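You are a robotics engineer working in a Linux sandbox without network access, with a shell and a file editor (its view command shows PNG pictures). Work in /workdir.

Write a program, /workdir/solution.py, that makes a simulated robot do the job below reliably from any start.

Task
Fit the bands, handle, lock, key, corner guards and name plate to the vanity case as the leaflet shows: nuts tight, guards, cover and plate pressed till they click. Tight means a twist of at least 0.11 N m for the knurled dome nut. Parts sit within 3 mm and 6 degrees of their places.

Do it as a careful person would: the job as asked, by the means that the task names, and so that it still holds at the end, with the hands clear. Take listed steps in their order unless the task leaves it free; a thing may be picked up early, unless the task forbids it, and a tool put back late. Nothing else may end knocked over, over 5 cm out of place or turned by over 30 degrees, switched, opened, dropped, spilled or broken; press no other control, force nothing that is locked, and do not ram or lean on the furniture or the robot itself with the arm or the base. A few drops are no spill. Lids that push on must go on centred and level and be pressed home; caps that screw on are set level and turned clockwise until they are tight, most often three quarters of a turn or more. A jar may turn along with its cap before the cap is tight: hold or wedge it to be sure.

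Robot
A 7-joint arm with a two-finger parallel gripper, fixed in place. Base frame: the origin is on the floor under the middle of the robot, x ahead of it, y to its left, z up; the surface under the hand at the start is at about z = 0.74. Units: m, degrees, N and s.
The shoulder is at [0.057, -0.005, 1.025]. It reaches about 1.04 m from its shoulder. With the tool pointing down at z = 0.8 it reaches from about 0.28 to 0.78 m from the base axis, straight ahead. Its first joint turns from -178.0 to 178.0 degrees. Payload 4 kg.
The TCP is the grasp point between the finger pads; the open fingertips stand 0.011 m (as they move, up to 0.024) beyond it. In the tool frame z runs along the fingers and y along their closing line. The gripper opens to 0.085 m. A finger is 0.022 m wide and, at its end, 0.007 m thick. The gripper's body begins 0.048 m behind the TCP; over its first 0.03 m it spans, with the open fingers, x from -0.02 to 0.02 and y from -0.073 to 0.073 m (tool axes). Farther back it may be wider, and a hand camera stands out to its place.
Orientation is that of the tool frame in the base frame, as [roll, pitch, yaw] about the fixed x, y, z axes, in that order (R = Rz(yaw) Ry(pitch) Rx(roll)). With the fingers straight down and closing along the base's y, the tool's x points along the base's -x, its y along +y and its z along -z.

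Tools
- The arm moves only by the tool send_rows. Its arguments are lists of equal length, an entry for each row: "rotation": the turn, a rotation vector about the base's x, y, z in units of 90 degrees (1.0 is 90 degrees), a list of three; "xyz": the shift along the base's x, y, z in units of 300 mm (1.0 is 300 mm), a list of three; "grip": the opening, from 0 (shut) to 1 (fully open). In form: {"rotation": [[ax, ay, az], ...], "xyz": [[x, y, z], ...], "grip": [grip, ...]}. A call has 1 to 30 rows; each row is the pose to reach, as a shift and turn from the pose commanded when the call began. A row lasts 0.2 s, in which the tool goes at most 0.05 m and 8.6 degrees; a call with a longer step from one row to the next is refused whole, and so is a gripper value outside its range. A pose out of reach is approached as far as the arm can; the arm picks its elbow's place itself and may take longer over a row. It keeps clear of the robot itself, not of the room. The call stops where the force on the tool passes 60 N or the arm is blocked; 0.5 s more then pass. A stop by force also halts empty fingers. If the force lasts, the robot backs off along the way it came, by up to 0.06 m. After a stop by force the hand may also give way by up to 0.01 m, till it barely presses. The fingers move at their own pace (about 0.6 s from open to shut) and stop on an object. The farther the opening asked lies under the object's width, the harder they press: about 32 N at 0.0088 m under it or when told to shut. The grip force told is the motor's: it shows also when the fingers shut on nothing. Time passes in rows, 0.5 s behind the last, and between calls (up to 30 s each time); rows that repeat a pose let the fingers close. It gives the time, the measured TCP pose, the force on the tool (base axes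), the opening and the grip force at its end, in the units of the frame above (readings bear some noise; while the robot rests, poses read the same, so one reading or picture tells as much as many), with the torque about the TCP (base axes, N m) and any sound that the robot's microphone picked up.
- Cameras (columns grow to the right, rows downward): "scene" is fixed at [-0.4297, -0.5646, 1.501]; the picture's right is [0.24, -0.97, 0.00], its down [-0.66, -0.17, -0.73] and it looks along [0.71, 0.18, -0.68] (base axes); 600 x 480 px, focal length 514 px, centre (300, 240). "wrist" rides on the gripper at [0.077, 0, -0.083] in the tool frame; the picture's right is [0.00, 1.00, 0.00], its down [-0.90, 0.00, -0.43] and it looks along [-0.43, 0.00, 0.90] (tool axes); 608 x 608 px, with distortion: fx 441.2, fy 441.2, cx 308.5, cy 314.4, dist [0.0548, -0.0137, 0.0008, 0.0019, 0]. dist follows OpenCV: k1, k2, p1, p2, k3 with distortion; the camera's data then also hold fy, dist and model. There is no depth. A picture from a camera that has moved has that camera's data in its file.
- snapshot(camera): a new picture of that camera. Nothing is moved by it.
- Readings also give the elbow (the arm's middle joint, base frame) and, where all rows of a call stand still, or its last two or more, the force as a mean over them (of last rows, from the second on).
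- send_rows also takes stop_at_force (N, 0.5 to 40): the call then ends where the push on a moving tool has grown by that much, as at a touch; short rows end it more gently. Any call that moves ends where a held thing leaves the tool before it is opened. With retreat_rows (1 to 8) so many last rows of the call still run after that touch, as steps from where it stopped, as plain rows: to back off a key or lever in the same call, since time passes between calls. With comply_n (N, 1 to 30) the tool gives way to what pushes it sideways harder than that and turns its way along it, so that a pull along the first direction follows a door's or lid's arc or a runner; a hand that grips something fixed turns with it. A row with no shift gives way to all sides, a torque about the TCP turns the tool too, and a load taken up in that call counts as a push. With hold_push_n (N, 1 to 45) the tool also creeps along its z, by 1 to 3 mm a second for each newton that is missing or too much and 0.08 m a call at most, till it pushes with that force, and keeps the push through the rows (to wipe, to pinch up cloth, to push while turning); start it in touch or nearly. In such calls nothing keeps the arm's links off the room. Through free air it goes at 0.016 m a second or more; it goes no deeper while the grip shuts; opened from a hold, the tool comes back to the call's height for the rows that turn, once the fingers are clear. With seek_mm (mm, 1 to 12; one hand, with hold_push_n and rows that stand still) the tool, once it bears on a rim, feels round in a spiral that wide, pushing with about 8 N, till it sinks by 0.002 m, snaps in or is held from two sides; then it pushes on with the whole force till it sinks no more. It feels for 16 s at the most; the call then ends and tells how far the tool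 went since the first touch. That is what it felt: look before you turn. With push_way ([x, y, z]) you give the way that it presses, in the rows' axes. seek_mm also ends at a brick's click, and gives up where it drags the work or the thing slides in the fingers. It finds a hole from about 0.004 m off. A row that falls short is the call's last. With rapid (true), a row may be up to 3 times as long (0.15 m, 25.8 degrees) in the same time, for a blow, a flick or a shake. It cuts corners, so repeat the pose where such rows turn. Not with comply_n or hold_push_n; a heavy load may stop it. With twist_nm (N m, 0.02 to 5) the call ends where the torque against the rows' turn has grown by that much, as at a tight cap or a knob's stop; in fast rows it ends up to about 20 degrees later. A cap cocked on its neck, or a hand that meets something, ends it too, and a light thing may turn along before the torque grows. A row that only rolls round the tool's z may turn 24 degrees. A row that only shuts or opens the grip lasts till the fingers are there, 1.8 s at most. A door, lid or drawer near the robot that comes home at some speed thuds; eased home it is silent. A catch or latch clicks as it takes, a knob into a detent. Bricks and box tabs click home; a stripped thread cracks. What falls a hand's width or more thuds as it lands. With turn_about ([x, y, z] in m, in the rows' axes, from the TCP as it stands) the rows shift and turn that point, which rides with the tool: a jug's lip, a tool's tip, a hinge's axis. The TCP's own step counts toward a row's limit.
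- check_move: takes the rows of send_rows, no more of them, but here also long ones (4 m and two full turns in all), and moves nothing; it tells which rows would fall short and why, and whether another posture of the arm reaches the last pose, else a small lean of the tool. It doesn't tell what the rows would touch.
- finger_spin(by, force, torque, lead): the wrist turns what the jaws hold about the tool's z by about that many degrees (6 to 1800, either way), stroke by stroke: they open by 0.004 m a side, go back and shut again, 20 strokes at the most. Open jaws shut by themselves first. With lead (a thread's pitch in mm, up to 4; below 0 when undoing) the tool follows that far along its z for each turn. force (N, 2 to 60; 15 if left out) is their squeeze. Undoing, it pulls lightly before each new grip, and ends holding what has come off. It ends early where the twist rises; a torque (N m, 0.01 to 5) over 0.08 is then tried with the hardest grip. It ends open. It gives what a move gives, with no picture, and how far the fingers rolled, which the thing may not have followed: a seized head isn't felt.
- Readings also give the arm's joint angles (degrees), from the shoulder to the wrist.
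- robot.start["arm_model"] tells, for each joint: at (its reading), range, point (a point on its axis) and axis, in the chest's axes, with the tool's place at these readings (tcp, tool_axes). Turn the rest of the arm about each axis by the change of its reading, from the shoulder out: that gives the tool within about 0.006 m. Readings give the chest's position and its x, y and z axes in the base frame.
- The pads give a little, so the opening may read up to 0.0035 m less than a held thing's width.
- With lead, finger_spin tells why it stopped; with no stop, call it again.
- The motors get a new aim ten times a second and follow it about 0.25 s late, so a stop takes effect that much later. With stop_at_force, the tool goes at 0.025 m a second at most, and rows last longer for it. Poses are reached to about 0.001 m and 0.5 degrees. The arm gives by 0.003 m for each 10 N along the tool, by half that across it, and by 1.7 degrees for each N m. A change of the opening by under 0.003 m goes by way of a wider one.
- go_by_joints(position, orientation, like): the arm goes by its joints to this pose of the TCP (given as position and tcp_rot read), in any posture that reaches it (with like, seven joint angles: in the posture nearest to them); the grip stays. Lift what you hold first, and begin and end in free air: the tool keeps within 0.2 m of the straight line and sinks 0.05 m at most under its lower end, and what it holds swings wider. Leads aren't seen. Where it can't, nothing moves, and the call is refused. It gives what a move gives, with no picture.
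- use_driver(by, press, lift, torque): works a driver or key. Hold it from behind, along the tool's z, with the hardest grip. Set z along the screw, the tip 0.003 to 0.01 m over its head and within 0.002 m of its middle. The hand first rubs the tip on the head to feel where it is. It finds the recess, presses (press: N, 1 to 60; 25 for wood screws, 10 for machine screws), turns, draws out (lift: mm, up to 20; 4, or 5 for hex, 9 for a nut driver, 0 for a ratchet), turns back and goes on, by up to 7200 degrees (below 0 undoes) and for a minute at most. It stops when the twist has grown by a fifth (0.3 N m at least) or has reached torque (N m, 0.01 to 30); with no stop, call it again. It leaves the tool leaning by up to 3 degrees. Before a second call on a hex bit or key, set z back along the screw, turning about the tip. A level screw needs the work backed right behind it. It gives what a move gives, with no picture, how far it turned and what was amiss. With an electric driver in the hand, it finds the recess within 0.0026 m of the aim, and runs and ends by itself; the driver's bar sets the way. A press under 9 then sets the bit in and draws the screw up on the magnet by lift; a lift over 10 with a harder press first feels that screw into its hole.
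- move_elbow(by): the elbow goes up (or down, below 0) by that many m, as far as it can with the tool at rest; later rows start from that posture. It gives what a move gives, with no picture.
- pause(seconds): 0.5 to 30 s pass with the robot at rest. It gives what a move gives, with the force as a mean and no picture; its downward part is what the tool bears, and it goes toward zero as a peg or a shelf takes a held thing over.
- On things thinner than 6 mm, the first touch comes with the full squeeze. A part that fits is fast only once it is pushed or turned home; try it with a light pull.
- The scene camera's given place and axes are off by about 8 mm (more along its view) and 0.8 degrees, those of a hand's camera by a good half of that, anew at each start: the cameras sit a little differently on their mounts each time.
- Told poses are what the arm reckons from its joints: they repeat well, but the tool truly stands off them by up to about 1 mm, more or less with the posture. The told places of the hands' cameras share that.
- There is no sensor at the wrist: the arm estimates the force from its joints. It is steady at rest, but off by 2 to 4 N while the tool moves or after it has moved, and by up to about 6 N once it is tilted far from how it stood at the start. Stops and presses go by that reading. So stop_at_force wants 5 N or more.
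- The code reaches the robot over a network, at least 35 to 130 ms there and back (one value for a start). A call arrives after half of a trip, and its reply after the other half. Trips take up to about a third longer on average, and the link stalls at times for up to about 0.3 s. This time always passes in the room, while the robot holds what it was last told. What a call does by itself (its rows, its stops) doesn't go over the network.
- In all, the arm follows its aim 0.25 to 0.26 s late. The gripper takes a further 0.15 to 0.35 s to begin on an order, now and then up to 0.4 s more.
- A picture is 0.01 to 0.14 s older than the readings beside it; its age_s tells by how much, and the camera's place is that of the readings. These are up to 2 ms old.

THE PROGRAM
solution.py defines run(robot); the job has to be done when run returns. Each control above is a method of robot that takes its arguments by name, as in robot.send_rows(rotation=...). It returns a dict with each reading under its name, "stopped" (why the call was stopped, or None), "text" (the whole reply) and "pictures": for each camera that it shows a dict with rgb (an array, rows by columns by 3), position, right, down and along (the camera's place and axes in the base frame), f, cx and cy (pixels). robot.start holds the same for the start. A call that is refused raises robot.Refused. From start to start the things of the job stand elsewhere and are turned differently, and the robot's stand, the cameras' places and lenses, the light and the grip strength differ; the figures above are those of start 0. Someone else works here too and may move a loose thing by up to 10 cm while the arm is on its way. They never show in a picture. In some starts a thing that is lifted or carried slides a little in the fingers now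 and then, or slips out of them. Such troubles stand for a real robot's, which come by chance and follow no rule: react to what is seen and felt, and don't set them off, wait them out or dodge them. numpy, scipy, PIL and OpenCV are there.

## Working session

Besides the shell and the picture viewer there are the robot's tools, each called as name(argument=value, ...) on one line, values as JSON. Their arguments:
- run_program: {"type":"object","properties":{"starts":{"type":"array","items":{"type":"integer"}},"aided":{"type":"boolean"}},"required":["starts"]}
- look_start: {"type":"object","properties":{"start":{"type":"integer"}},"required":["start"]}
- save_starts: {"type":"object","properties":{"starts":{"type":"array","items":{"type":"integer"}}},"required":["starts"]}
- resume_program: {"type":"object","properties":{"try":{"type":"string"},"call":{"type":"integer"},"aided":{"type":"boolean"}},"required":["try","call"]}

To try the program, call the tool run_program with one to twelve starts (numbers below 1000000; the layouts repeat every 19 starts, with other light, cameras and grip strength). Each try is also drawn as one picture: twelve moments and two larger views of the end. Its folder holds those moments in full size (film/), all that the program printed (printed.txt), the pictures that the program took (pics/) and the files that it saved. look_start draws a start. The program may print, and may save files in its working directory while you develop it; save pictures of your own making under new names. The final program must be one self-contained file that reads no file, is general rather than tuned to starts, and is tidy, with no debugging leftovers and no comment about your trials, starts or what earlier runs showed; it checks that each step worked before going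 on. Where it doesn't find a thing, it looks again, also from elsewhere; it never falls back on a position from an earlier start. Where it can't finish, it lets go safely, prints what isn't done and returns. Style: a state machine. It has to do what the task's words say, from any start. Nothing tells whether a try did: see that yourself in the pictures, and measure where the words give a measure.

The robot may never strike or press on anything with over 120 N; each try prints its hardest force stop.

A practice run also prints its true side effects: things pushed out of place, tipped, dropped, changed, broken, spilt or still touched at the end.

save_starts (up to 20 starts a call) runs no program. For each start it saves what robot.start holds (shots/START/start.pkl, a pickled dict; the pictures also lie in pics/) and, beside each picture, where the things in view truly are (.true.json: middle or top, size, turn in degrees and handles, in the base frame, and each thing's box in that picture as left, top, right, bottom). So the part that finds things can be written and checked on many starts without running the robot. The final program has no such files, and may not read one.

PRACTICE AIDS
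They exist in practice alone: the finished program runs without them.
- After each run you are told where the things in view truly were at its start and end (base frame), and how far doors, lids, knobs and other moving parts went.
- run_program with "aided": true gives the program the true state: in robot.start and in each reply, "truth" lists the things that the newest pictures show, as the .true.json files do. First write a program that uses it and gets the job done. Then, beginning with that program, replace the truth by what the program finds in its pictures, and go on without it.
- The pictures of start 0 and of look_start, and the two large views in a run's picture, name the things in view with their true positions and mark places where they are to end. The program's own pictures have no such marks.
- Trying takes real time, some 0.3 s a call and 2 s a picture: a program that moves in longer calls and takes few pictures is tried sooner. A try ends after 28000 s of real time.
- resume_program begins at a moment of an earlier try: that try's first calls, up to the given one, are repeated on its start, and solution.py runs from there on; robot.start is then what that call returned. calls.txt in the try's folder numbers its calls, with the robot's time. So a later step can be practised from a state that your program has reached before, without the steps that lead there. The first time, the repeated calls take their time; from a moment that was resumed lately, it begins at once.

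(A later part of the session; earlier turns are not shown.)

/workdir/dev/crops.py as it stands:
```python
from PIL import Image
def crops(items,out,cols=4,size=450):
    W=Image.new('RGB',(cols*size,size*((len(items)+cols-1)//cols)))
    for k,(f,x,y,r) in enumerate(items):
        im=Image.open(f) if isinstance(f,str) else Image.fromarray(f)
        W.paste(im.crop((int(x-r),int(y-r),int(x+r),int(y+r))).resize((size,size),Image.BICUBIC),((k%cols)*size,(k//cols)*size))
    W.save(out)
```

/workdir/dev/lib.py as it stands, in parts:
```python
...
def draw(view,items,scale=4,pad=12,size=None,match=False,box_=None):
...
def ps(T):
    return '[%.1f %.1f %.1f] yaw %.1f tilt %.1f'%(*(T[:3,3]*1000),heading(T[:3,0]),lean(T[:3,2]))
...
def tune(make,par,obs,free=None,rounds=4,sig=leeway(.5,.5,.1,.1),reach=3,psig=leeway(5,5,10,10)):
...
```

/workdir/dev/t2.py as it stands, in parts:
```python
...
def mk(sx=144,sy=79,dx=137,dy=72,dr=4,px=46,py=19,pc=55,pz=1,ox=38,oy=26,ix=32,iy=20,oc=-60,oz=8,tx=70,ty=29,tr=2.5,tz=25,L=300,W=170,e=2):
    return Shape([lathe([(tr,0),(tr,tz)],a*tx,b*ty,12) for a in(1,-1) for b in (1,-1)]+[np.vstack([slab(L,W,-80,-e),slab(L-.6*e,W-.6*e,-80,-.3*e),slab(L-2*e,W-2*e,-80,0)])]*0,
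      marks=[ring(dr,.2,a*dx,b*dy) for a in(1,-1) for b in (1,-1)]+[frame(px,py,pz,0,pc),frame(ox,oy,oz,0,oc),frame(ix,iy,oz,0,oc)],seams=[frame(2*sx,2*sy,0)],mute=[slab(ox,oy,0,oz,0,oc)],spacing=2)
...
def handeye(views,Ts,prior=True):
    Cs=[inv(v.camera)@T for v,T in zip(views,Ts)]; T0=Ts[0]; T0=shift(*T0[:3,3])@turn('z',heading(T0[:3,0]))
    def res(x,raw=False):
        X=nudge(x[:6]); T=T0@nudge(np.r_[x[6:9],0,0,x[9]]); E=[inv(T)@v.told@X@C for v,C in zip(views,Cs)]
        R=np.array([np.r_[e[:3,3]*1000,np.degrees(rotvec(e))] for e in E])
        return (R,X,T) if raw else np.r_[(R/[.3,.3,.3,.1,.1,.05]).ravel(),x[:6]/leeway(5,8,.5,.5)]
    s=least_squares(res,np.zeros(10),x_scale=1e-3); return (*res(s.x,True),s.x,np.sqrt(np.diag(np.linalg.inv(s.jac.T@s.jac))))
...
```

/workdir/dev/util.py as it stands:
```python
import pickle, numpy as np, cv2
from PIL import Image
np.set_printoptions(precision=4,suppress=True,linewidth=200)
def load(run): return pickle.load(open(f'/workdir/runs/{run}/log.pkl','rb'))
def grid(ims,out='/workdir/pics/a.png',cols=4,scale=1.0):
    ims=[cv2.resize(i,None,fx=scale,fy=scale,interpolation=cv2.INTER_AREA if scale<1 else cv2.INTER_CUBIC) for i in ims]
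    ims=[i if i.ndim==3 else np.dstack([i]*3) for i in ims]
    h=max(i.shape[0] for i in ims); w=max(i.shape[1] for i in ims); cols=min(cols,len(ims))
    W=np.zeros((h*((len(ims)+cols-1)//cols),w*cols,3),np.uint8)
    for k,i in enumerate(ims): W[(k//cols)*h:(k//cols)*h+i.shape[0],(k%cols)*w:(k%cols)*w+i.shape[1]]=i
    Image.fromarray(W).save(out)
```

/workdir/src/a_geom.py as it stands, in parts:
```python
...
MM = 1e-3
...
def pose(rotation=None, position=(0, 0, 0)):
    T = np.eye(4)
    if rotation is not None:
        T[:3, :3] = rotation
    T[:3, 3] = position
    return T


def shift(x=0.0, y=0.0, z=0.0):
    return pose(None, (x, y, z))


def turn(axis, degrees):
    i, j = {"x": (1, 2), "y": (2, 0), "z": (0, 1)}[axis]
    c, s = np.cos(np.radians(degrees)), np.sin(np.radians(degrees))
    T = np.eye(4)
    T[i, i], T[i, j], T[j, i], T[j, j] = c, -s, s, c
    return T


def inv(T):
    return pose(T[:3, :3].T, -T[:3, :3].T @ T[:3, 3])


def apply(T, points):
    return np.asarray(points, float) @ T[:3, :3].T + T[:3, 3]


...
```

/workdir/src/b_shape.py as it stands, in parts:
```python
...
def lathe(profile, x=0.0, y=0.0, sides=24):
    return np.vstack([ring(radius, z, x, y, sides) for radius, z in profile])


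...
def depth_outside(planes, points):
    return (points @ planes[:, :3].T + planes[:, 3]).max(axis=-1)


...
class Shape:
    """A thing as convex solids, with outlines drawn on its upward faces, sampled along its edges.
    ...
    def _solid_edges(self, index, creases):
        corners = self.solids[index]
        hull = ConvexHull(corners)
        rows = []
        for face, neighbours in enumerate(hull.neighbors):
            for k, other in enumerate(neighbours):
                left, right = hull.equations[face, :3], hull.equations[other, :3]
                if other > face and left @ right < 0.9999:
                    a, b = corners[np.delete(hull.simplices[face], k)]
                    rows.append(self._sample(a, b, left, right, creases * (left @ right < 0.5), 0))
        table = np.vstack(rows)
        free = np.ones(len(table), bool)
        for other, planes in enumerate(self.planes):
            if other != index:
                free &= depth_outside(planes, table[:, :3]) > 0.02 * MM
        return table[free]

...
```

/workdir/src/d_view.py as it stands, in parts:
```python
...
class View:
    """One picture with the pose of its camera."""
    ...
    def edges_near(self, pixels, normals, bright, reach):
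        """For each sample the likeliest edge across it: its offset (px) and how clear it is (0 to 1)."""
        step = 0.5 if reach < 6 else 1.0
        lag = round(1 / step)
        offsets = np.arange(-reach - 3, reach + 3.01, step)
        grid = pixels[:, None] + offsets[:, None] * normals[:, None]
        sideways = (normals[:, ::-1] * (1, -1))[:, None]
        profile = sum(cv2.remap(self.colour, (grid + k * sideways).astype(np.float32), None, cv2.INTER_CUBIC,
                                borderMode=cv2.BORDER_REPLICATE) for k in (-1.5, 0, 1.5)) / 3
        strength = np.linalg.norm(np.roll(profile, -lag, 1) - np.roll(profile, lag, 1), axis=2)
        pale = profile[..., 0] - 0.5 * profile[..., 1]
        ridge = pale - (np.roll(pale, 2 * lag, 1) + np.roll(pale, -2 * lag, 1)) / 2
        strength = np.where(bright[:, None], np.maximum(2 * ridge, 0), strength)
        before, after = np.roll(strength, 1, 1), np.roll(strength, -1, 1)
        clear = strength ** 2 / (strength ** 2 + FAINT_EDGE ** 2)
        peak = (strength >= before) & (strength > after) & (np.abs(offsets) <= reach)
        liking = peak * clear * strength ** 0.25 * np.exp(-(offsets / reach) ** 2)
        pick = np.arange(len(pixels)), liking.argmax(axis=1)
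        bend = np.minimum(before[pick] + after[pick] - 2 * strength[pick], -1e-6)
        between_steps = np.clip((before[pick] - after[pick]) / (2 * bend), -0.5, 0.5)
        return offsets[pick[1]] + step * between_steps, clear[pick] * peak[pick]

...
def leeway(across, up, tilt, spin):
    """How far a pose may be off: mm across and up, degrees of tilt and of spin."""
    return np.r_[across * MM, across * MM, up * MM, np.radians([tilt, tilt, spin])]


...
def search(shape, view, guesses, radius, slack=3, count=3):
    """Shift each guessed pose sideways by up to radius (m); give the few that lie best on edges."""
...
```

View /workdir/pics/a.png

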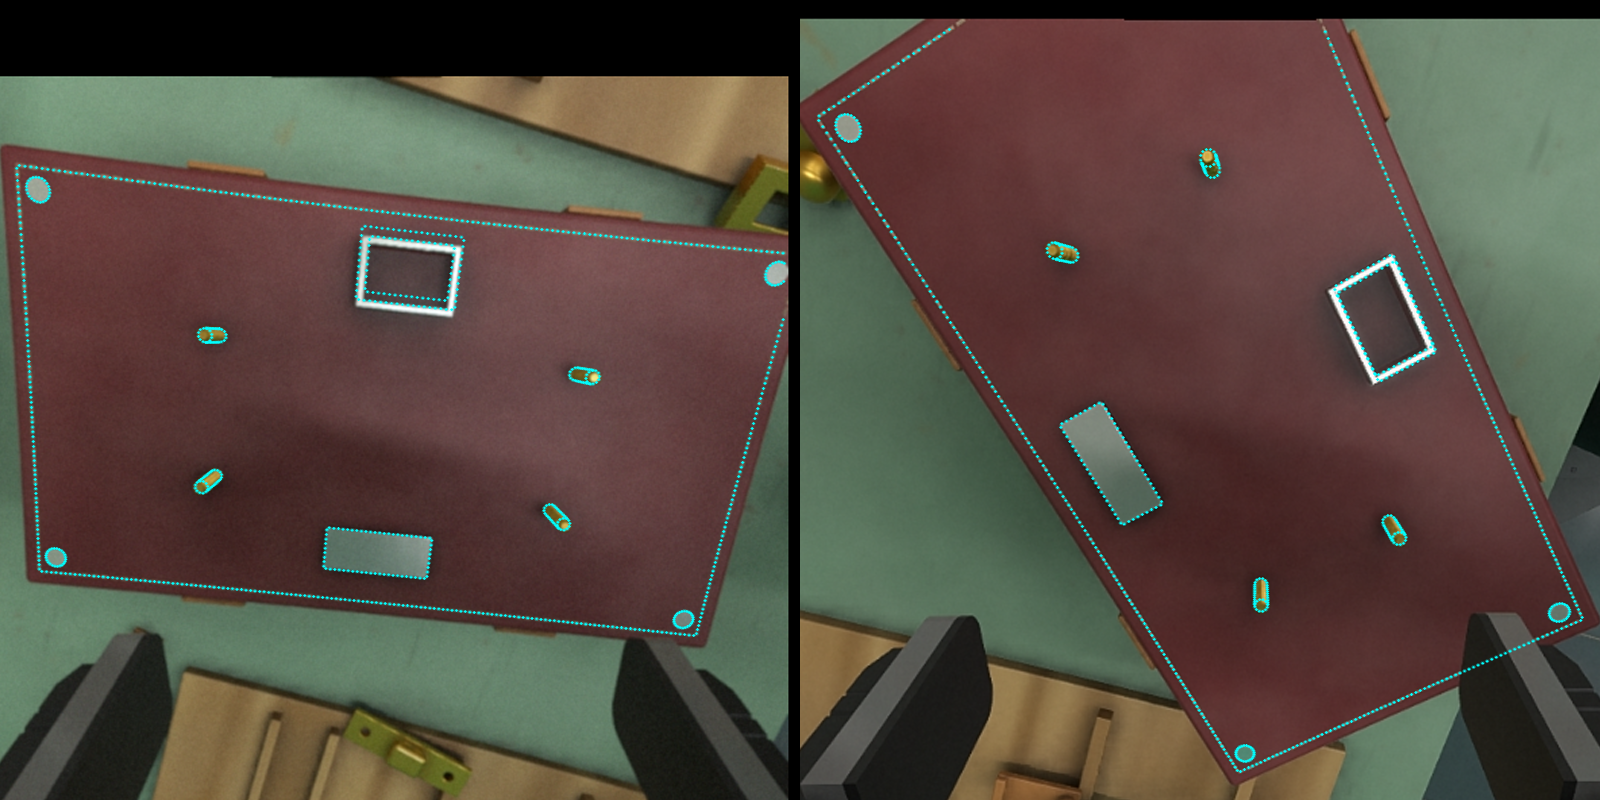

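```bash
cd /workdir; python3 - <<'EOF'
s=open('src/d_view.py').read()
s=s.replace("ridge = pale - (np.roll(pale, 2 * lag, 1) + np.roll(pale, -2 * lag, 1)) / 2","flanks = np.roll(pale, 3 * lag, 1), np.roll(pale, -3 * lag, 1)\n        ridge = (pale - sum(flanks) / 2) * (pale > np.maximum(*flanks) + 0.5)")
open('src/d_view.py','w').write(s)
EOF
cat >> dev/lib.py <<'EOF'
def reading_pose(r): return pose(Rotation.from_euler('xyz',r['tcp_rot'],degrees=True).as_matrix(),r['position'])
def cam_pose(p): return pose(Rotation.from_matrix(np.c_[p['right'],p['down'],p['along']]).as_matrix(),p['position'])
import inspect
def defaults(f): return {k:v.default for k,v in inspect.signature(f).parameters.items()}
EOF
sed -i 's/g=search(sh,v,\[T@turn(.z.,a)@shift(z=z) for a in (-1,0,1) for z in (-.008,0,.008)\],0.02,5)\[0\]; f=fit(sh,\[v\],g.pose,leeway(10,10,2,2),(8,8,5,3,2))/f=max((fit(sh,[v],search(sh,v,[T@shift(z=z)],0.02,5)[0].pose,leeway(10,10,2,2),(12,8,8,5,3,2)) for z in (-.008,0,.008)),key=lambda f:f.score)/' dev/t3.py; ./py dev/t3.py
```

```text
0.95 0.93 0.94 0.90 0.95 0.90 sy=78.00(0.02), dx=135.87(0.05), dy=70.92(0.05), dr=4.05(0.03), px=44.37(0.09), py=18.42(0.05), pc=53.92(0.05), pz=2.83(0.16), ox=36.26(0.08), oy=24.35(0.06), ix=30.84(0.09), iy=18.88(0.07), oc=-56.00(0.04), oz=9.43(0.13), tx=70.03(0.05), ty=28.02(0.03), tr=2.45(0.03), tz=19.81(0.23) | med res 0.11
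[ 0.09 -0.03 -0.12 -0.13  0.12  0.07]
[363.2 -482.3 825.7] yaw 133.0 tilt 0.0 [-5.0064  2.2989 -1.2909] [ 0.6602 -0.1049  0.2552]
told mount [ 77.4757  -0.1478 -82.8681] [0.5696 0.5765 0.1849] true [ 76.2036  -4.0322 -84.9604] [0.0221 0.0418 0.0287]
0.94 0.95 0.92 0.88 0.95 0.90 sy=78.03(0.02), dx=135.91(0.05), dy=70.94(0.05), dr=4.06(0.03), px=44.48(0.09), py=18.54(0.06), pc=54.06(0.06), pz=2.80(0.17), ox=36.27(0.07), oy=24.30(0.06), ix=30.92(0.08), iy=18.91(0.06), oc=-55.99(0.03), oz=9.35(0.11), tx=70.03(0.05), ty=28.02(0.04), tr=2.46(0.03), tz=19.98(0.22) | med res 0.11
[ 0.1   0.12 -0.17 -0.18 -0.1   0.23]
[450.7 -449.8 825.3] yaw -135.1 tilt 0.0 [0.2707 1.9267 0.5806] [ 0.2292  0.3084 -0.0705]
told mount [ 76.3579  -0.4863 -83.2969] [0.5901 0.7622 0.3283] true [ 75.3453  -0.7872 -83.1203] [0.0337 0.0262 0.0341]
0.92 0.93 0.93 0.84 0.91 0.94 0.88 sy=78.01(0.02), dx=135.87(0.05), dy=70.93(0.04), dr=4.07(0.03), px=44.45(0.08), py=18.41(0.05), pc=54.00(0.04), pz=2.88(0.12), ox=36.51(0.07), oy=24.33(0.06), ix=30.61(0.08), iy=18.85(0.06), oc=-55.93(0.04), oz=9.55(0.12), tx=70.01(0.04), ty=28.02(0.03), tr=2.49(0.02), tz=19.84(0.19) | med res 0.12
[-0.36  0.12  0.05  0.23  0.22 -0.06 -0.2 ]
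[521.9 2.3 825.1] yaw 9.7 tilt 0.0 [-2.2706 -2.1079  3.534 ] [ 0.7099  0.1777 -0.4399]
told mount [ 76.1276  -0.1161 -83.2168] [0.7165 0.7114 0.3231] true [ 76.7961  -3.2498 -79.2905] [0.0376 0.0396 0.0247]
0.94 0.95 0.90 0.90 0.91 0.95 0.90 sy=78.04(0.02), dx=135.91(0.04), dy=70.97(0.04), dr=3.96(0.03), px=44.17(0.08), py=18.22(0.05), pc=54.07(0.03), pz=2.78(0.11), ox=35.92(0.07), oy=24.05(0.06), ix=31.22(0.08), iy=19.15(0.06), oc=-55.99(0.03), oz=9.44(0.09), tx=69.99(0.04), ty=28.03(0.03), tr=2.48(0.02), tz=19.68(0.19) | med res 0.10
[ 0.05 -0.18  0.2  -0.16 -0.1   0.32 -0.13]
[358.2 -283.7 824.8] yaw -91.0 tilt 0.0 [ 6.5426  1.1912 -3.1402] [-0.0432 -0.6494  0.6267]
told mount [ 76.5299   0.4745 -83.182 ] [0.5103 0.4896 0.2643] true [ 76.4877   6.4661 -86.7249] [0.0472 0.0424 0.0354]
```

View /workdir/pics/a.png

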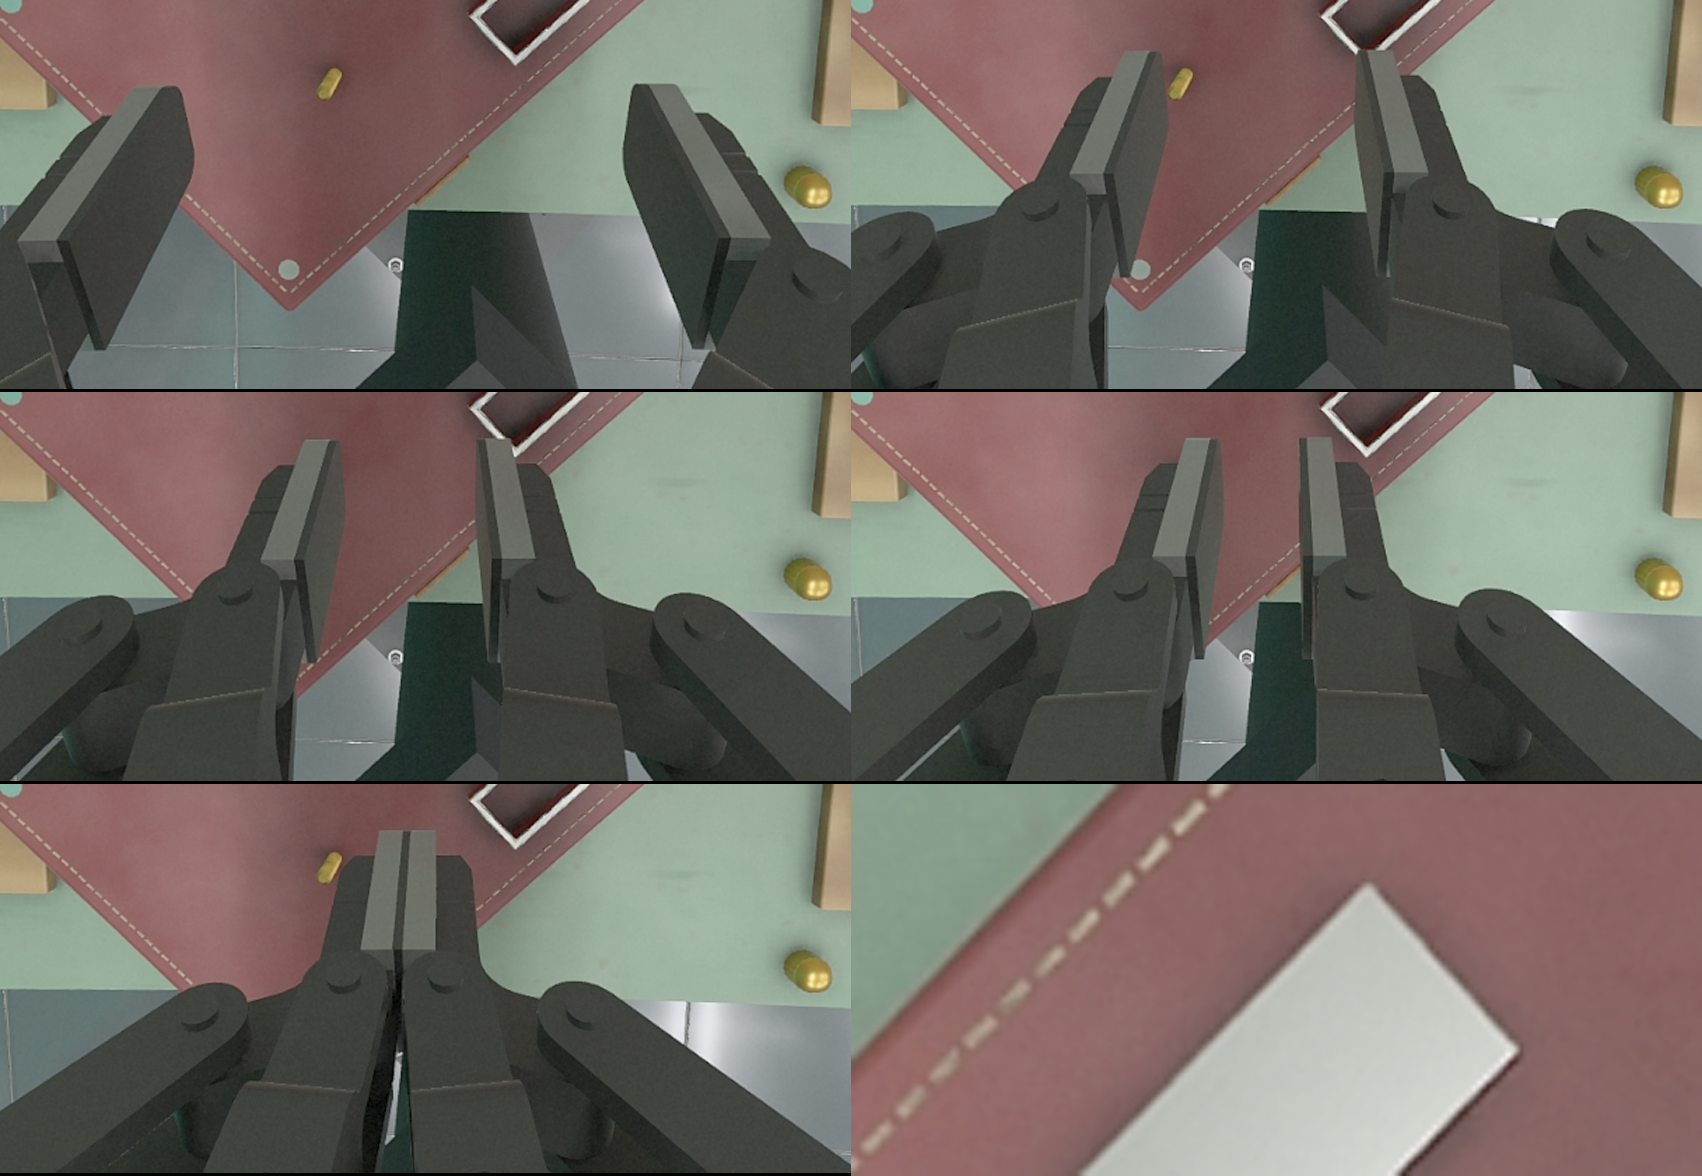

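```bash
cd /workdir; cat > dev/t3.py <<'EOF'
from t2 import *
P=defaults(mk); P.update(sx=143,sy=78,dx=135.9,dy=70.95,px=44.4,py=18.4,pc=54,pz=2.8,ox=36.3,oy=24.3,ix=30.9,iy=18.9,oc=-56,oz=9.45,tx=70,ty=28,tz=19.8)
cal={}
for st in (0,1,3,6):
    sh=mk(**P); Ts=[]
    L=load(f'006_start{st}'); c=L[0]['truth'][0]; T=shift(*c['centre'][:2],0.824)@turn('z',c['yaw'])
    LL=[l for l in L if l['tag']=='case']; views=[View(l['pic']) for l in LL]
    for v in views:
        f=max((fit(sh,[v],search(sh,v,[T@shift(z=z)],0.02,5)[0].pose,leeway(10,10,2,2),(12,8,8,5,3,2,2)) for z in (-.008,0,.008)),key=lambda f:f.score); Ts.append(f.pose)
    print(st,c['centre'])
    R,X,T,x,sd=handeye(views,Ts); print(R.std(0).round(3),R.mean(0)[3:].round(2)); print(ps(T),x[:3]*1000,np.degrees(x[3:6]))
    for v,l in zip(views,LL):
        tcp=reading_pose(l['last']); v.told=pose(v.told[:3,:3],apply(tcp,[0.077,0,-0.083]))
    R,X,T,x,sd=handeye(views,Ts); print(R.std(0).round(3),R.mean(0)[3:].round(2)); print(ps(T),x[:3]*1000,np.degrees(x[3:6])); cal[st]=X
    if st in(6,):
      for l in L[1:]:
        tcp=reading_pose(l['last']); print(l['tag'],tcp[:3,3],((l['pic']['position']-apply(tcp,[0.077,0,-0.083]))*1000).round(2), (inv(tcp)@cam_pose(l['pic']))[:3,2])
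EOF
./py dev/t3.py
```

```text
0 [0.362, -0.481, 0.794]
[0.124 0.119 0.097 0.035 0.017 0.013] [ 0.03  0.04 -0.  ]
[363.2 -482.3 825.7] yaw 133.0 tilt 0.0 [-4.9453  2.274  -1.3157] [ 0.6549 -0.1245  0.3021]
[0.162 0.132 0.131 0.035 0.018 0.013] [ 0.03  0.04 -0.  ]
[362.6 -481.5 825.2] yaw 133.0 tilt 0.0 [-5.037   2.245  -0.8744] [ 0.6577 -0.1304  0.3125]
1 [0.451, -0.451, 0.794]
[0.056 0.095 0.149 0.027 0.031 0.01 ] [-0.09 -0.   -0.  ]
[450.7 -449.8 825.3] yaw -135.1 tilt 0.0 [0.2949 1.986  0.6642] [ 0.2425  0.3015 -0.0603]
[0.157 0.122 0.199 0.026 0.034 0.01 ] [-0.09  0.   -0.  ]
[450.7 -451.1 824.0] yaw -135.2 tilt 0.0 [0.4194 1.7818 2.0132] [ 0.2466  0.2915 -0.0426]
3 [0.524, 0.002, 0.794]
[0.082 0.161 0.21  0.041 0.033 0.014] [0.04 0.09 0.  ]
[521.9 2.3 825.2] yaw 9.7 tilt 0.0 [-2.2192 -2.1318  3.4923] [ 0.7029  0.1635 -0.4169]
[0.088 0.168 0.175 0.04  0.034 0.014] [ 0.04  0.09 -0.  ]
[523.3 2.1 824.8] yaw 9.7 tilt 0.0 [-2.1722 -2.2501  4.0328] [ 0.7027  0.1523 -0.3984]
6 [0.36, -0.283, 0.794]
[0.206 0.155 0.203 0.046 0.073 0.02 ] [-0.2  -0.04 -0.  ]
[358.2 -283.7 824.8] yaw -91.0 tilt 0.0 [ 6.5648  1.1855 -3.0808] [-0.0407 -0.6505  0.6043]
[0.286 0.156 0.095 0.05  0.077 0.02 ] [-0.2  -0.03 -0.  ]
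[359.1 -283.7 824.7] yaw -91.0 tilt 0.0 [ 6.7189  1.2445 -2.9206] [-0.0377 -0.664   0.6252]
survey [0.4102 0.1049 1.071 ] [-0.86 -0.18 -0.  ] [-0.431   0.001   0.9024]
survey [ 0.3951 -0.1448  1.0714] [-1.22  0.09  0.08] [-0.4295  0.0009  0.9031]
survey [ 0.2237 -0.3268  1.0715] [-0.76 -0.34 -0.32] [-0.4298  0.0003  0.9029]
survey [-0.025  -0.3552  1.0713] [-0.76 -0.    0.18] [-0.4301  0.0011  0.9028]
survey [-0.1494 -0.6315  1.071 ] [-0.85  0.14  0.21] [-0.4283  0.0002  0.9036]
survey [ 0.1492 -0.6596  1.0717] [-1.11  0.18  0.76] [-0.4284 -0.001   0.9036]
survey [ 0.4288 -0.5541  1.0721] [-0.28  0.31 -0.12] [-0.43    0.0008  0.9028]
survey [ 0.6347 -0.3356  1.0717] [-1.14 -0.34 -0.2 ] [-0.4305  0.0005  0.9026]
survey [ 0.7236 -0.0502  1.0714] [-1.28 -0.31  0.06] [-0.43    0.0005  0.9028]
survey [0.6782 0.2457 1.0716] [-1.22 -0.43 -0.  ] [-0.4303 -0.001   0.9027]
case [ 0.3242 -0.2493  1.0509] [-0.76  0.06  0.12] [-0.4305  0.0019  0.9026]
case [ 0.3344 -0.2765  0.996 ] [-0.86 -0.15 -0.24] [-0.43    0.0002  0.9028]
case [ 0.373  -0.2581  0.9758] [-0.97  0.36  0.15] [-0.4287 -0.0009  0.9034]
case [ 0.3864 -0.3081  0.9743] [-1.33 -0.24 -0.14] [-0.4301  0.0012  0.9028]
case [ 0.3362 -0.298   0.9762] [-0.99 -0.09 -0.06] [-0.4306  0.0015  0.9025]
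case [ 0.3527 -0.2578  0.9958] [-0.63 -0.07  0.16] [-0.4305 -0.0011  0.9026]
case [ 0.324  -0.2493  0.9406] [-0.99 -0.01 -0.1 ] [-0.4294  0.0008  0.9031]
still [ 0.3241 -0.2492  0.9405] [-0.99 -0.01 -0.1 ] [-0.4297  0.0011  0.903 ]
fingers [ 0.3241 -0.2492  0.9406] [-0.99 -0.01 -0.1 ] [-0.4296  0.0011  0.903 ]
fingers [ 0.3241 -0.2492  0.9406] [-0.99 -0.01 -0.1 ] [-0.4296  0.0011  0.903 ]
fingers [ 0.3241 -0.2492  0.9406] [-0.99 -0.01 -0.1 ] [-0.4296  0.0011  0.903 ]
fingers [ 0.3241 -0.2492  0.9406] [-0.99 -0.01 -0.1 ] [-0.4296  0.0011  0.903 ]
```

```bash
cd /workdir; cat >> dev/t3.py <<'EOF'
pickle.dump(cal,open('dev/cal006.pkl','wb'))
EOF
./py dev/t3.py >/dev/null; cat > dev/t4.py <<'EOF'
from lib import *
cal=pickle.load(open('dev/cal006.pkl','rb'))
def mkf(w=85,t=7.6,hx=11,l=37.5,c=2.0,cz=2.0):
    S=[]
    for s in (1,-1):
        S.append(np.vstack([box(-hx,hx,s*w/2,s*(w/2+t),-l,-cz),box(-hx+c,hx-c,s*w/2,s*(w/2+t),-l,0)]))
    return Shape(S,mute=[box(-7,7,s*(w/2+t),s*(w/2+t+6),-45,-5) for s in (1,-1)]+[box(-19,19,s*(w/2+2),s*(w/2+25),-90,-40) for s in (1,-1)],spacing=1,creases=1)
ims=[]; Ms=[]
for st in (0,1,3,6):
    L=load(f'006_start{st}'); M=Rotation.from_matrix([(inv(reading_pose(l['last']))@cam_pose(l['pic']))[:3,:3] for l in L[1:]]).mean().as_matrix(); print(M[:,2],M[:,0])
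    for l in L[-5:]:
        v=View(l['pic']); v.camera=pose(M,[.077,0,-.083])@cal[st]; w=l['last']['gripper_width']*1000
        tip=11+np.sqrt(57.15**2-(w/2-5.5)**2)-43.55
        f=fit(mkf(w),[v],shift(z=tip*MM),leeway(3,3,.01,.01),(12,8,5,3,2))
        print(st,w,'%.1f'%tip,ps(f.pose),'%.2f'%f.score,end=' ')
        par,out=tune(mkf,{**defaults(mkf),'w':w},[[[v],f.pose]],['w','t','l','c','cz'] ,sig=leeway(.01,.01,.01,.01),psig=leeway(3,3,.01,.01))
        if st==0 and w>30: ims.append(draw(v,[(mkf(w),f.pose)],size=800,box_=(480,470,130)))
grid(ims,cols=2,scale=.8)
EOF
./py dev/t4.py
```

```text
[-0.4305  0.0004  0.9026] [ 0.0008  1.     -0.0001]
0 85.1 11.0 [0.3 -0.1 11.5] yaw 0.0 tilt 0.0 0.48 w=85.96(0.23), t=8.24(0.13), l=37.60(0.13), c=2.81(0.27), cz=3.42(0.14) | med res 0.16
0 39.6 22.8 [-0.4 -0.2 22.6] yaw 0.0 tilt 0.0 0.46 w=40.02(0.19), t=6.62(0.07), l=37.36(0.28), c=2.78(0.47), cz=3.53(0.28) | med res 0.10
0 27.7 24.0 [0.7 -0.1 23.9] yaw -0.0 tilt 0.0 0.56 w=28.02(0.15), t=7.67(0.19), l=37.17(0.36), c=3.01(0.65), cz=3.33(0.36) | med res 0.14
0 15.8 24.5 [-1.6 0.2 26.0] yaw -0.0 tilt 0.0 0.51 w=16.02(0.10), t=6.67(0.07), l=37.18(0.47), c=2.80(0.77), cz=3.28(0.46) | med res 0.14
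0 0.0 24.3 [-17.5 1.3 44.3] yaw 0.0 tilt 0.0 0.44 w=-0.15(0.90), t=7.31(0.46), l=37.80(0.80), c=2.00(1.00), cz=1.72(0.87) | med res 0.07
[-0.4305 -0.0003  0.9026] [-0.0007  1.     -0.    ]
1 85.2 10.9 [-0.0 -0.1 12.0] yaw 0.0 tilt 0.0 0.48 w=86.09(0.25), t=8.38(0.12), l=37.64(0.14), c=2.81(0.26), cz=3.42(0.15) | med res 0.24
1 40.5 22.7 [-0.3 -0.0 23.8] yaw 0.0 tilt 0.0 0.57 w=40.79(0.18), t=7.79(0.18), l=37.69(0.29), c=3.10(0.50), cz=3.52(0.29) | med res 0.19
1 28.5 23.9 [-0.4 -0.0 25.0] yaw 0.0 tilt 0.0 0.60 w=28.69(0.14), t=8.17(0.18), l=37.53(0.29), c=1.94(0.88), cz=3.31(0.71) | med res 0.24
1 16.5 24.5 [-0.6 -0.0 25.8] yaw 0.0 tilt 0.0 0.60 w=16.54(0.09), t=7.75(0.17), l=37.62(0.30), c=1.99(0.96), cz=3.10(0.98) | med res 0.19
1 0.0 24.3 [-2.8 -1.6 27.8] yaw 0.0 tilt 0.0 0.55 w=-0.02(0.90), t=7.55(0.46), l=37.46(0.71), c=2.00(1.00), cz=2.91(0.73) | med res 0.12
[-0.4303  0.      0.9027] [0.0005 1.     0.0002]
3 85.3 10.9 [0.1 -0.1 11.6] yaw 0.0 tilt 0.0 0.42 w=86.11(0.27), t=8.55(0.13), l=37.63(0.13), c=2.89(0.25), cz=3.20(0.14) | med res 0.21
3 40.300000000000004 22.7 [-0.2 -0.2 22.9] yaw 0.0 tilt 0.0 0.41 w=40.69(0.21), t=6.68(0.08), l=37.45(0.30), c=2.22(0.20), cz=3.61(0.54) | med res 0.15
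3 28.400000000000002 23.9 [-0.4 -0.1 24.2] yaw 0.0 tilt 0.0 0.44 w=28.59(0.16), t=7.72(0.14), l=37.33(0.39), c=3.02(0.72), cz=3.02(0.38) | med res 0.24
3 16.6 24.5 [-1.5 -0.1 26.1] yaw -0.0 tilt 0.0 0.51 w=16.46(0.10), t=6.68(0.06), l=36.94(0.53), c=2.23(0.96), cz=2.58(0.53) | med res 0.15
3 0.0 24.3 [-19.8 0.6 44.2] yaw 0.0 tilt 0.0 0.59 w=-0.05(0.90), t=7.51(0.46), l=37.29(0.78), c=2.00(1.00), cz=2.19(0.86) | med res 0.08
[-0.4298  0.0006  0.9029] [ 0.0007  1.     -0.0003]
6 85.2 10.9 [0.0 0.1 11.2] yaw 0.0 tilt 0.0 0.45 w=85.42(0.25), t=6.62(0.06), l=37.48(0.15), c=2.82(0.28), cz=3.51(0.16) | med res 0.17
6 40.5 22.7 [-0.3 0.1 22.9] yaw 0.0 tilt 0.0 0.54 w=40.59(0.20), t=6.66(0.07), l=37.55(0.32), c=2.97(0.55), cz=3.27(0.32) | med res 0.11
6 28.400000000000002 23.9 [-0.1 0.2 24.0] yaw 0.0 tilt 0.0 0.57 w=28.48(0.16), t=6.65(0.07), l=37.54(0.38), c=2.88(0.66), cz=3.22(0.37) | med res 0.12
6 16.299999999999997 24.5 [-1.4 -0.1 25.5] yaw 0.0 tilt 0.0 0.56 w=16.52(0.11), t=6.66(0.07), l=37.49(0.48), c=3.11(0.81), cz=3.16(0.46) | med res 0.17
6 0.0 24.3 [-19.2 -1.7 45.2] yaw 0.0 tilt 0.0 0.63 w=-0.06(0.90), t=7.48(0.46), l=36.64(0.78), c=2.02(1.00), cz=2.59(0.85) | med res 0.12
```

```bash
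cd /workdir
cat > dev/t5.py <<'EOF'
from lib import *
cal=pickle.load(open('dev/cal006.pkl','rb'))
MOUNT=shift(.077,0,-.083)@turn('y',-25.47)@turn('z',90)
def mkview(l,X):
    v=View(l['pic']); tool=pose((v.told@inv(MOUNT))[:3,:3],l['pos'] if 'pos' in l else l['last']['position']); v.camera=tool@MOUNT@X; v.tool=tool
    cv2.fillPoly(v.open,[np.array([[0,460],[90,375],[150,375],[155,460],[85,608],[0,608]]),np.array([[608,460],[500,375],[435,375],[430,460],[500,608],[608,608]])],0)
    return v
L=load('005_start6')
V=lambda *i:[mkview(L[k],cal[6]) for k in i]
def mkg(a=28,t=3,tz=3,h=19,h2=9,b=14,k=14,r=8,z1=10,r2=6.8,z2=12.8,r3=3.9,z3=14.5,z4=15):
    wall=np.array([[x,y,z] for x in(0,t) for y,z in((t,0),(-a,0),(-a,-h2),(-b,-h),(t,-h))])
    return Shape([box(-a,t,-a,t,0,tz),wall,wall[:,[1,0,2]],lathe([(r,tz),(r,z1),(r2,z2),(r3,z3),(.5,z4)],-k,-k)],spacing=1)
def show(sh,out,size=400,cols=4,f='/workdir/pics/a.png'): grid([draw(v,[(sh,T)],size=size) for v,T in out],f,cols=cols)
if __name__=='__main__':
    sh=mkg(); obs=[]
    for vs,c in ((V(9,10,11,6,17),[0.05,-0.588,0.758]),(V(12,13,14),[0.017,-0.451,0.752])):
        G=[shift(*c)@turn('z',a)@turn('y',-42)@turn('z',-45)@shift(*-sh.middle) for a in range(0,360,10)]
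        fs=[fit(sh,vs,g.pose,leeway(5,5,15,15),(12,8,8,5,3,2)) for v in vs[:3] for g in search(sh,v,G,0.01,5)]
        f=max(fs,key=lambda f:f.score); print(['%.2f'%f.score for f in fs]); obs.append([vs,f.pose])
    par,out=tune(mkg,defaults(mkg),obs,['a','h','h2','b','k','r','z1','z2','z3','z4'],rounds=8,reach=5)
    print(ps(out[0][1]),ps(out[-1][1]))
    show(mkg(**par),out)
EOF
./py dev/t5.py
```

```text
['0.49', '0.25', '0.27', '0.49', '0.29', '0.26', '0.49', '0.24', '0.29']
['0.50', '0.29', '0.26', '0.49', '0.28', '0.24', '0.45', '0.26', '0.29']
a=27.47(0.10), h=17.88(0.09), h2=10.04(0.14), b=17.77(0.16), k=14.62(0.10), r=8.38(0.07), z1=8.52(0.39), z2=13.64(0.10), z3=15.16(0.13), z4=15.46(1.00) | med res 0.21
[51.7 -574.7 769.6] yaw 29.3 tilt 42.1 [9.4 -457.3 765.2] yaw 179.7 tilt 52.0
```

View /workdir/pics/a.png

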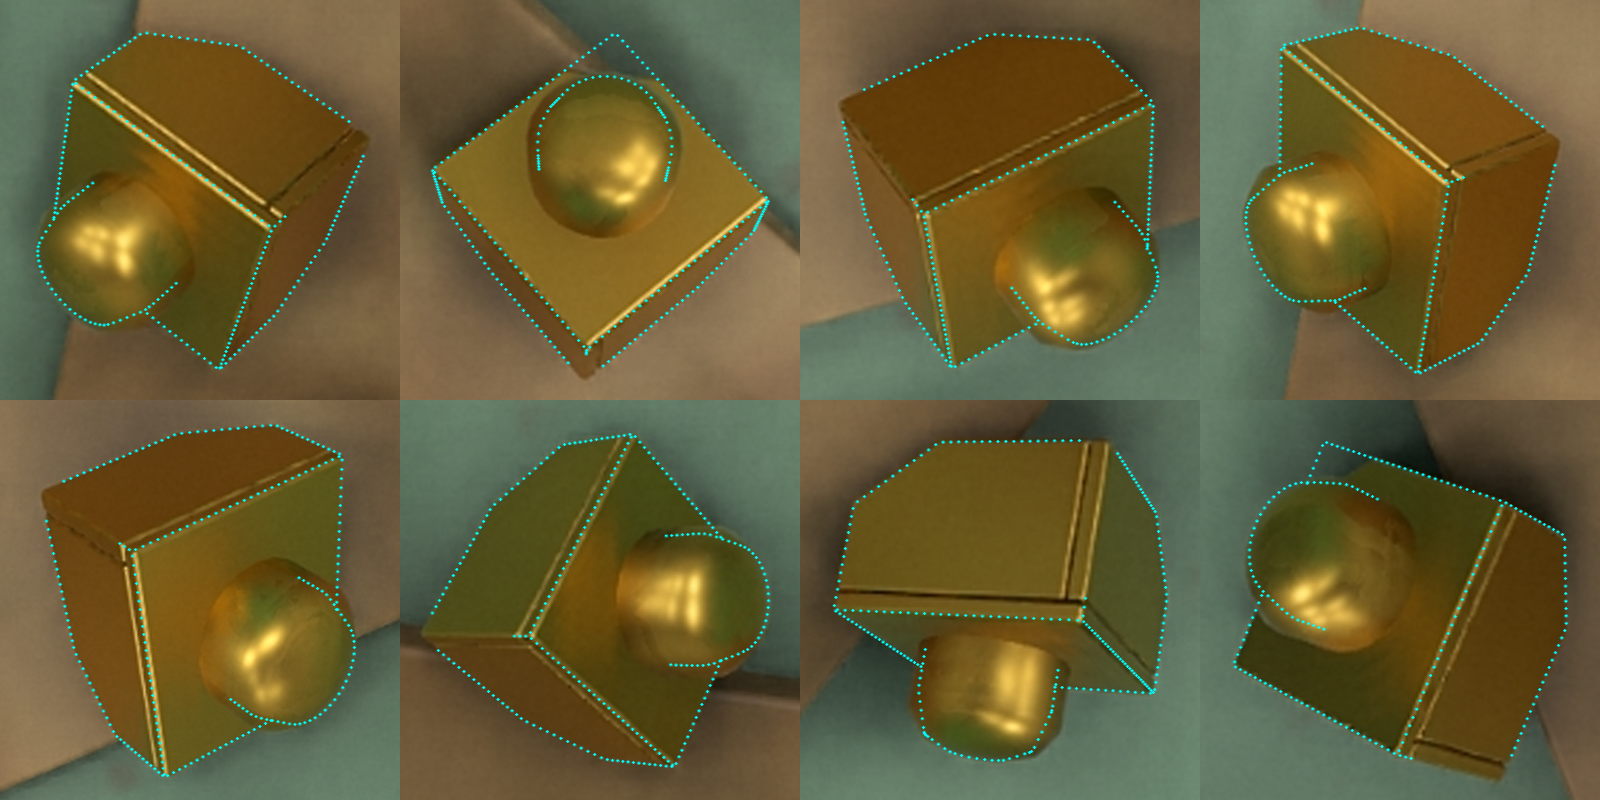

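```bash
cd /workdir; python3 - <<'EOF'
s=open('src/b_shape.py').read()
s=s.replace("""        for other, planes in enumerate(self.planes):
            if other != index:
                free &= depth_outside(planes, table[:, :3]) > 0.02 * MM
""","""        points, left, right = table[:, :3], table[:, 6:9], table[:, 9:12]
        for planes in self.planes[:index] + self.planes[index + 1:]:
            for way in (left, right):
                free &= depth_outside(planes, points + 0.1 * MM * way) > 0.01 * MM
""")
open('src/b_shape.py','w').write(s)
EOF
cd runs/005_start6; /workdir/py -c "
from crops import *
crops([('v18.png',283,325,45),('v19.png',313,245,45),('v16.png',0,0,1)[:0] or ('v15.png',158,510,40),('v17.png',0,0,1)[:0] or ('v11.png',563,415,40),('v02.png',290,287,60),('v03.png',533,312,60),('v04.png',183,440,60),('v05.png',160,45,70),('v15.png',243,272,85),('v19.png',342,520,70),('v08.png',203,487,70),('v03.png',293,290,90),('v43.png',362,253,125),('v39.png',333,545,80),('v41.png',360,325,125),('v41.png',455,175,140),('v32.png',210,220,90),('v33.png',370,135,90),('v38.png',300,270,60),('v25.png',293,440,40)],'/workdir/pics/a.png',5,340)
"
```

```text
(no output)
```

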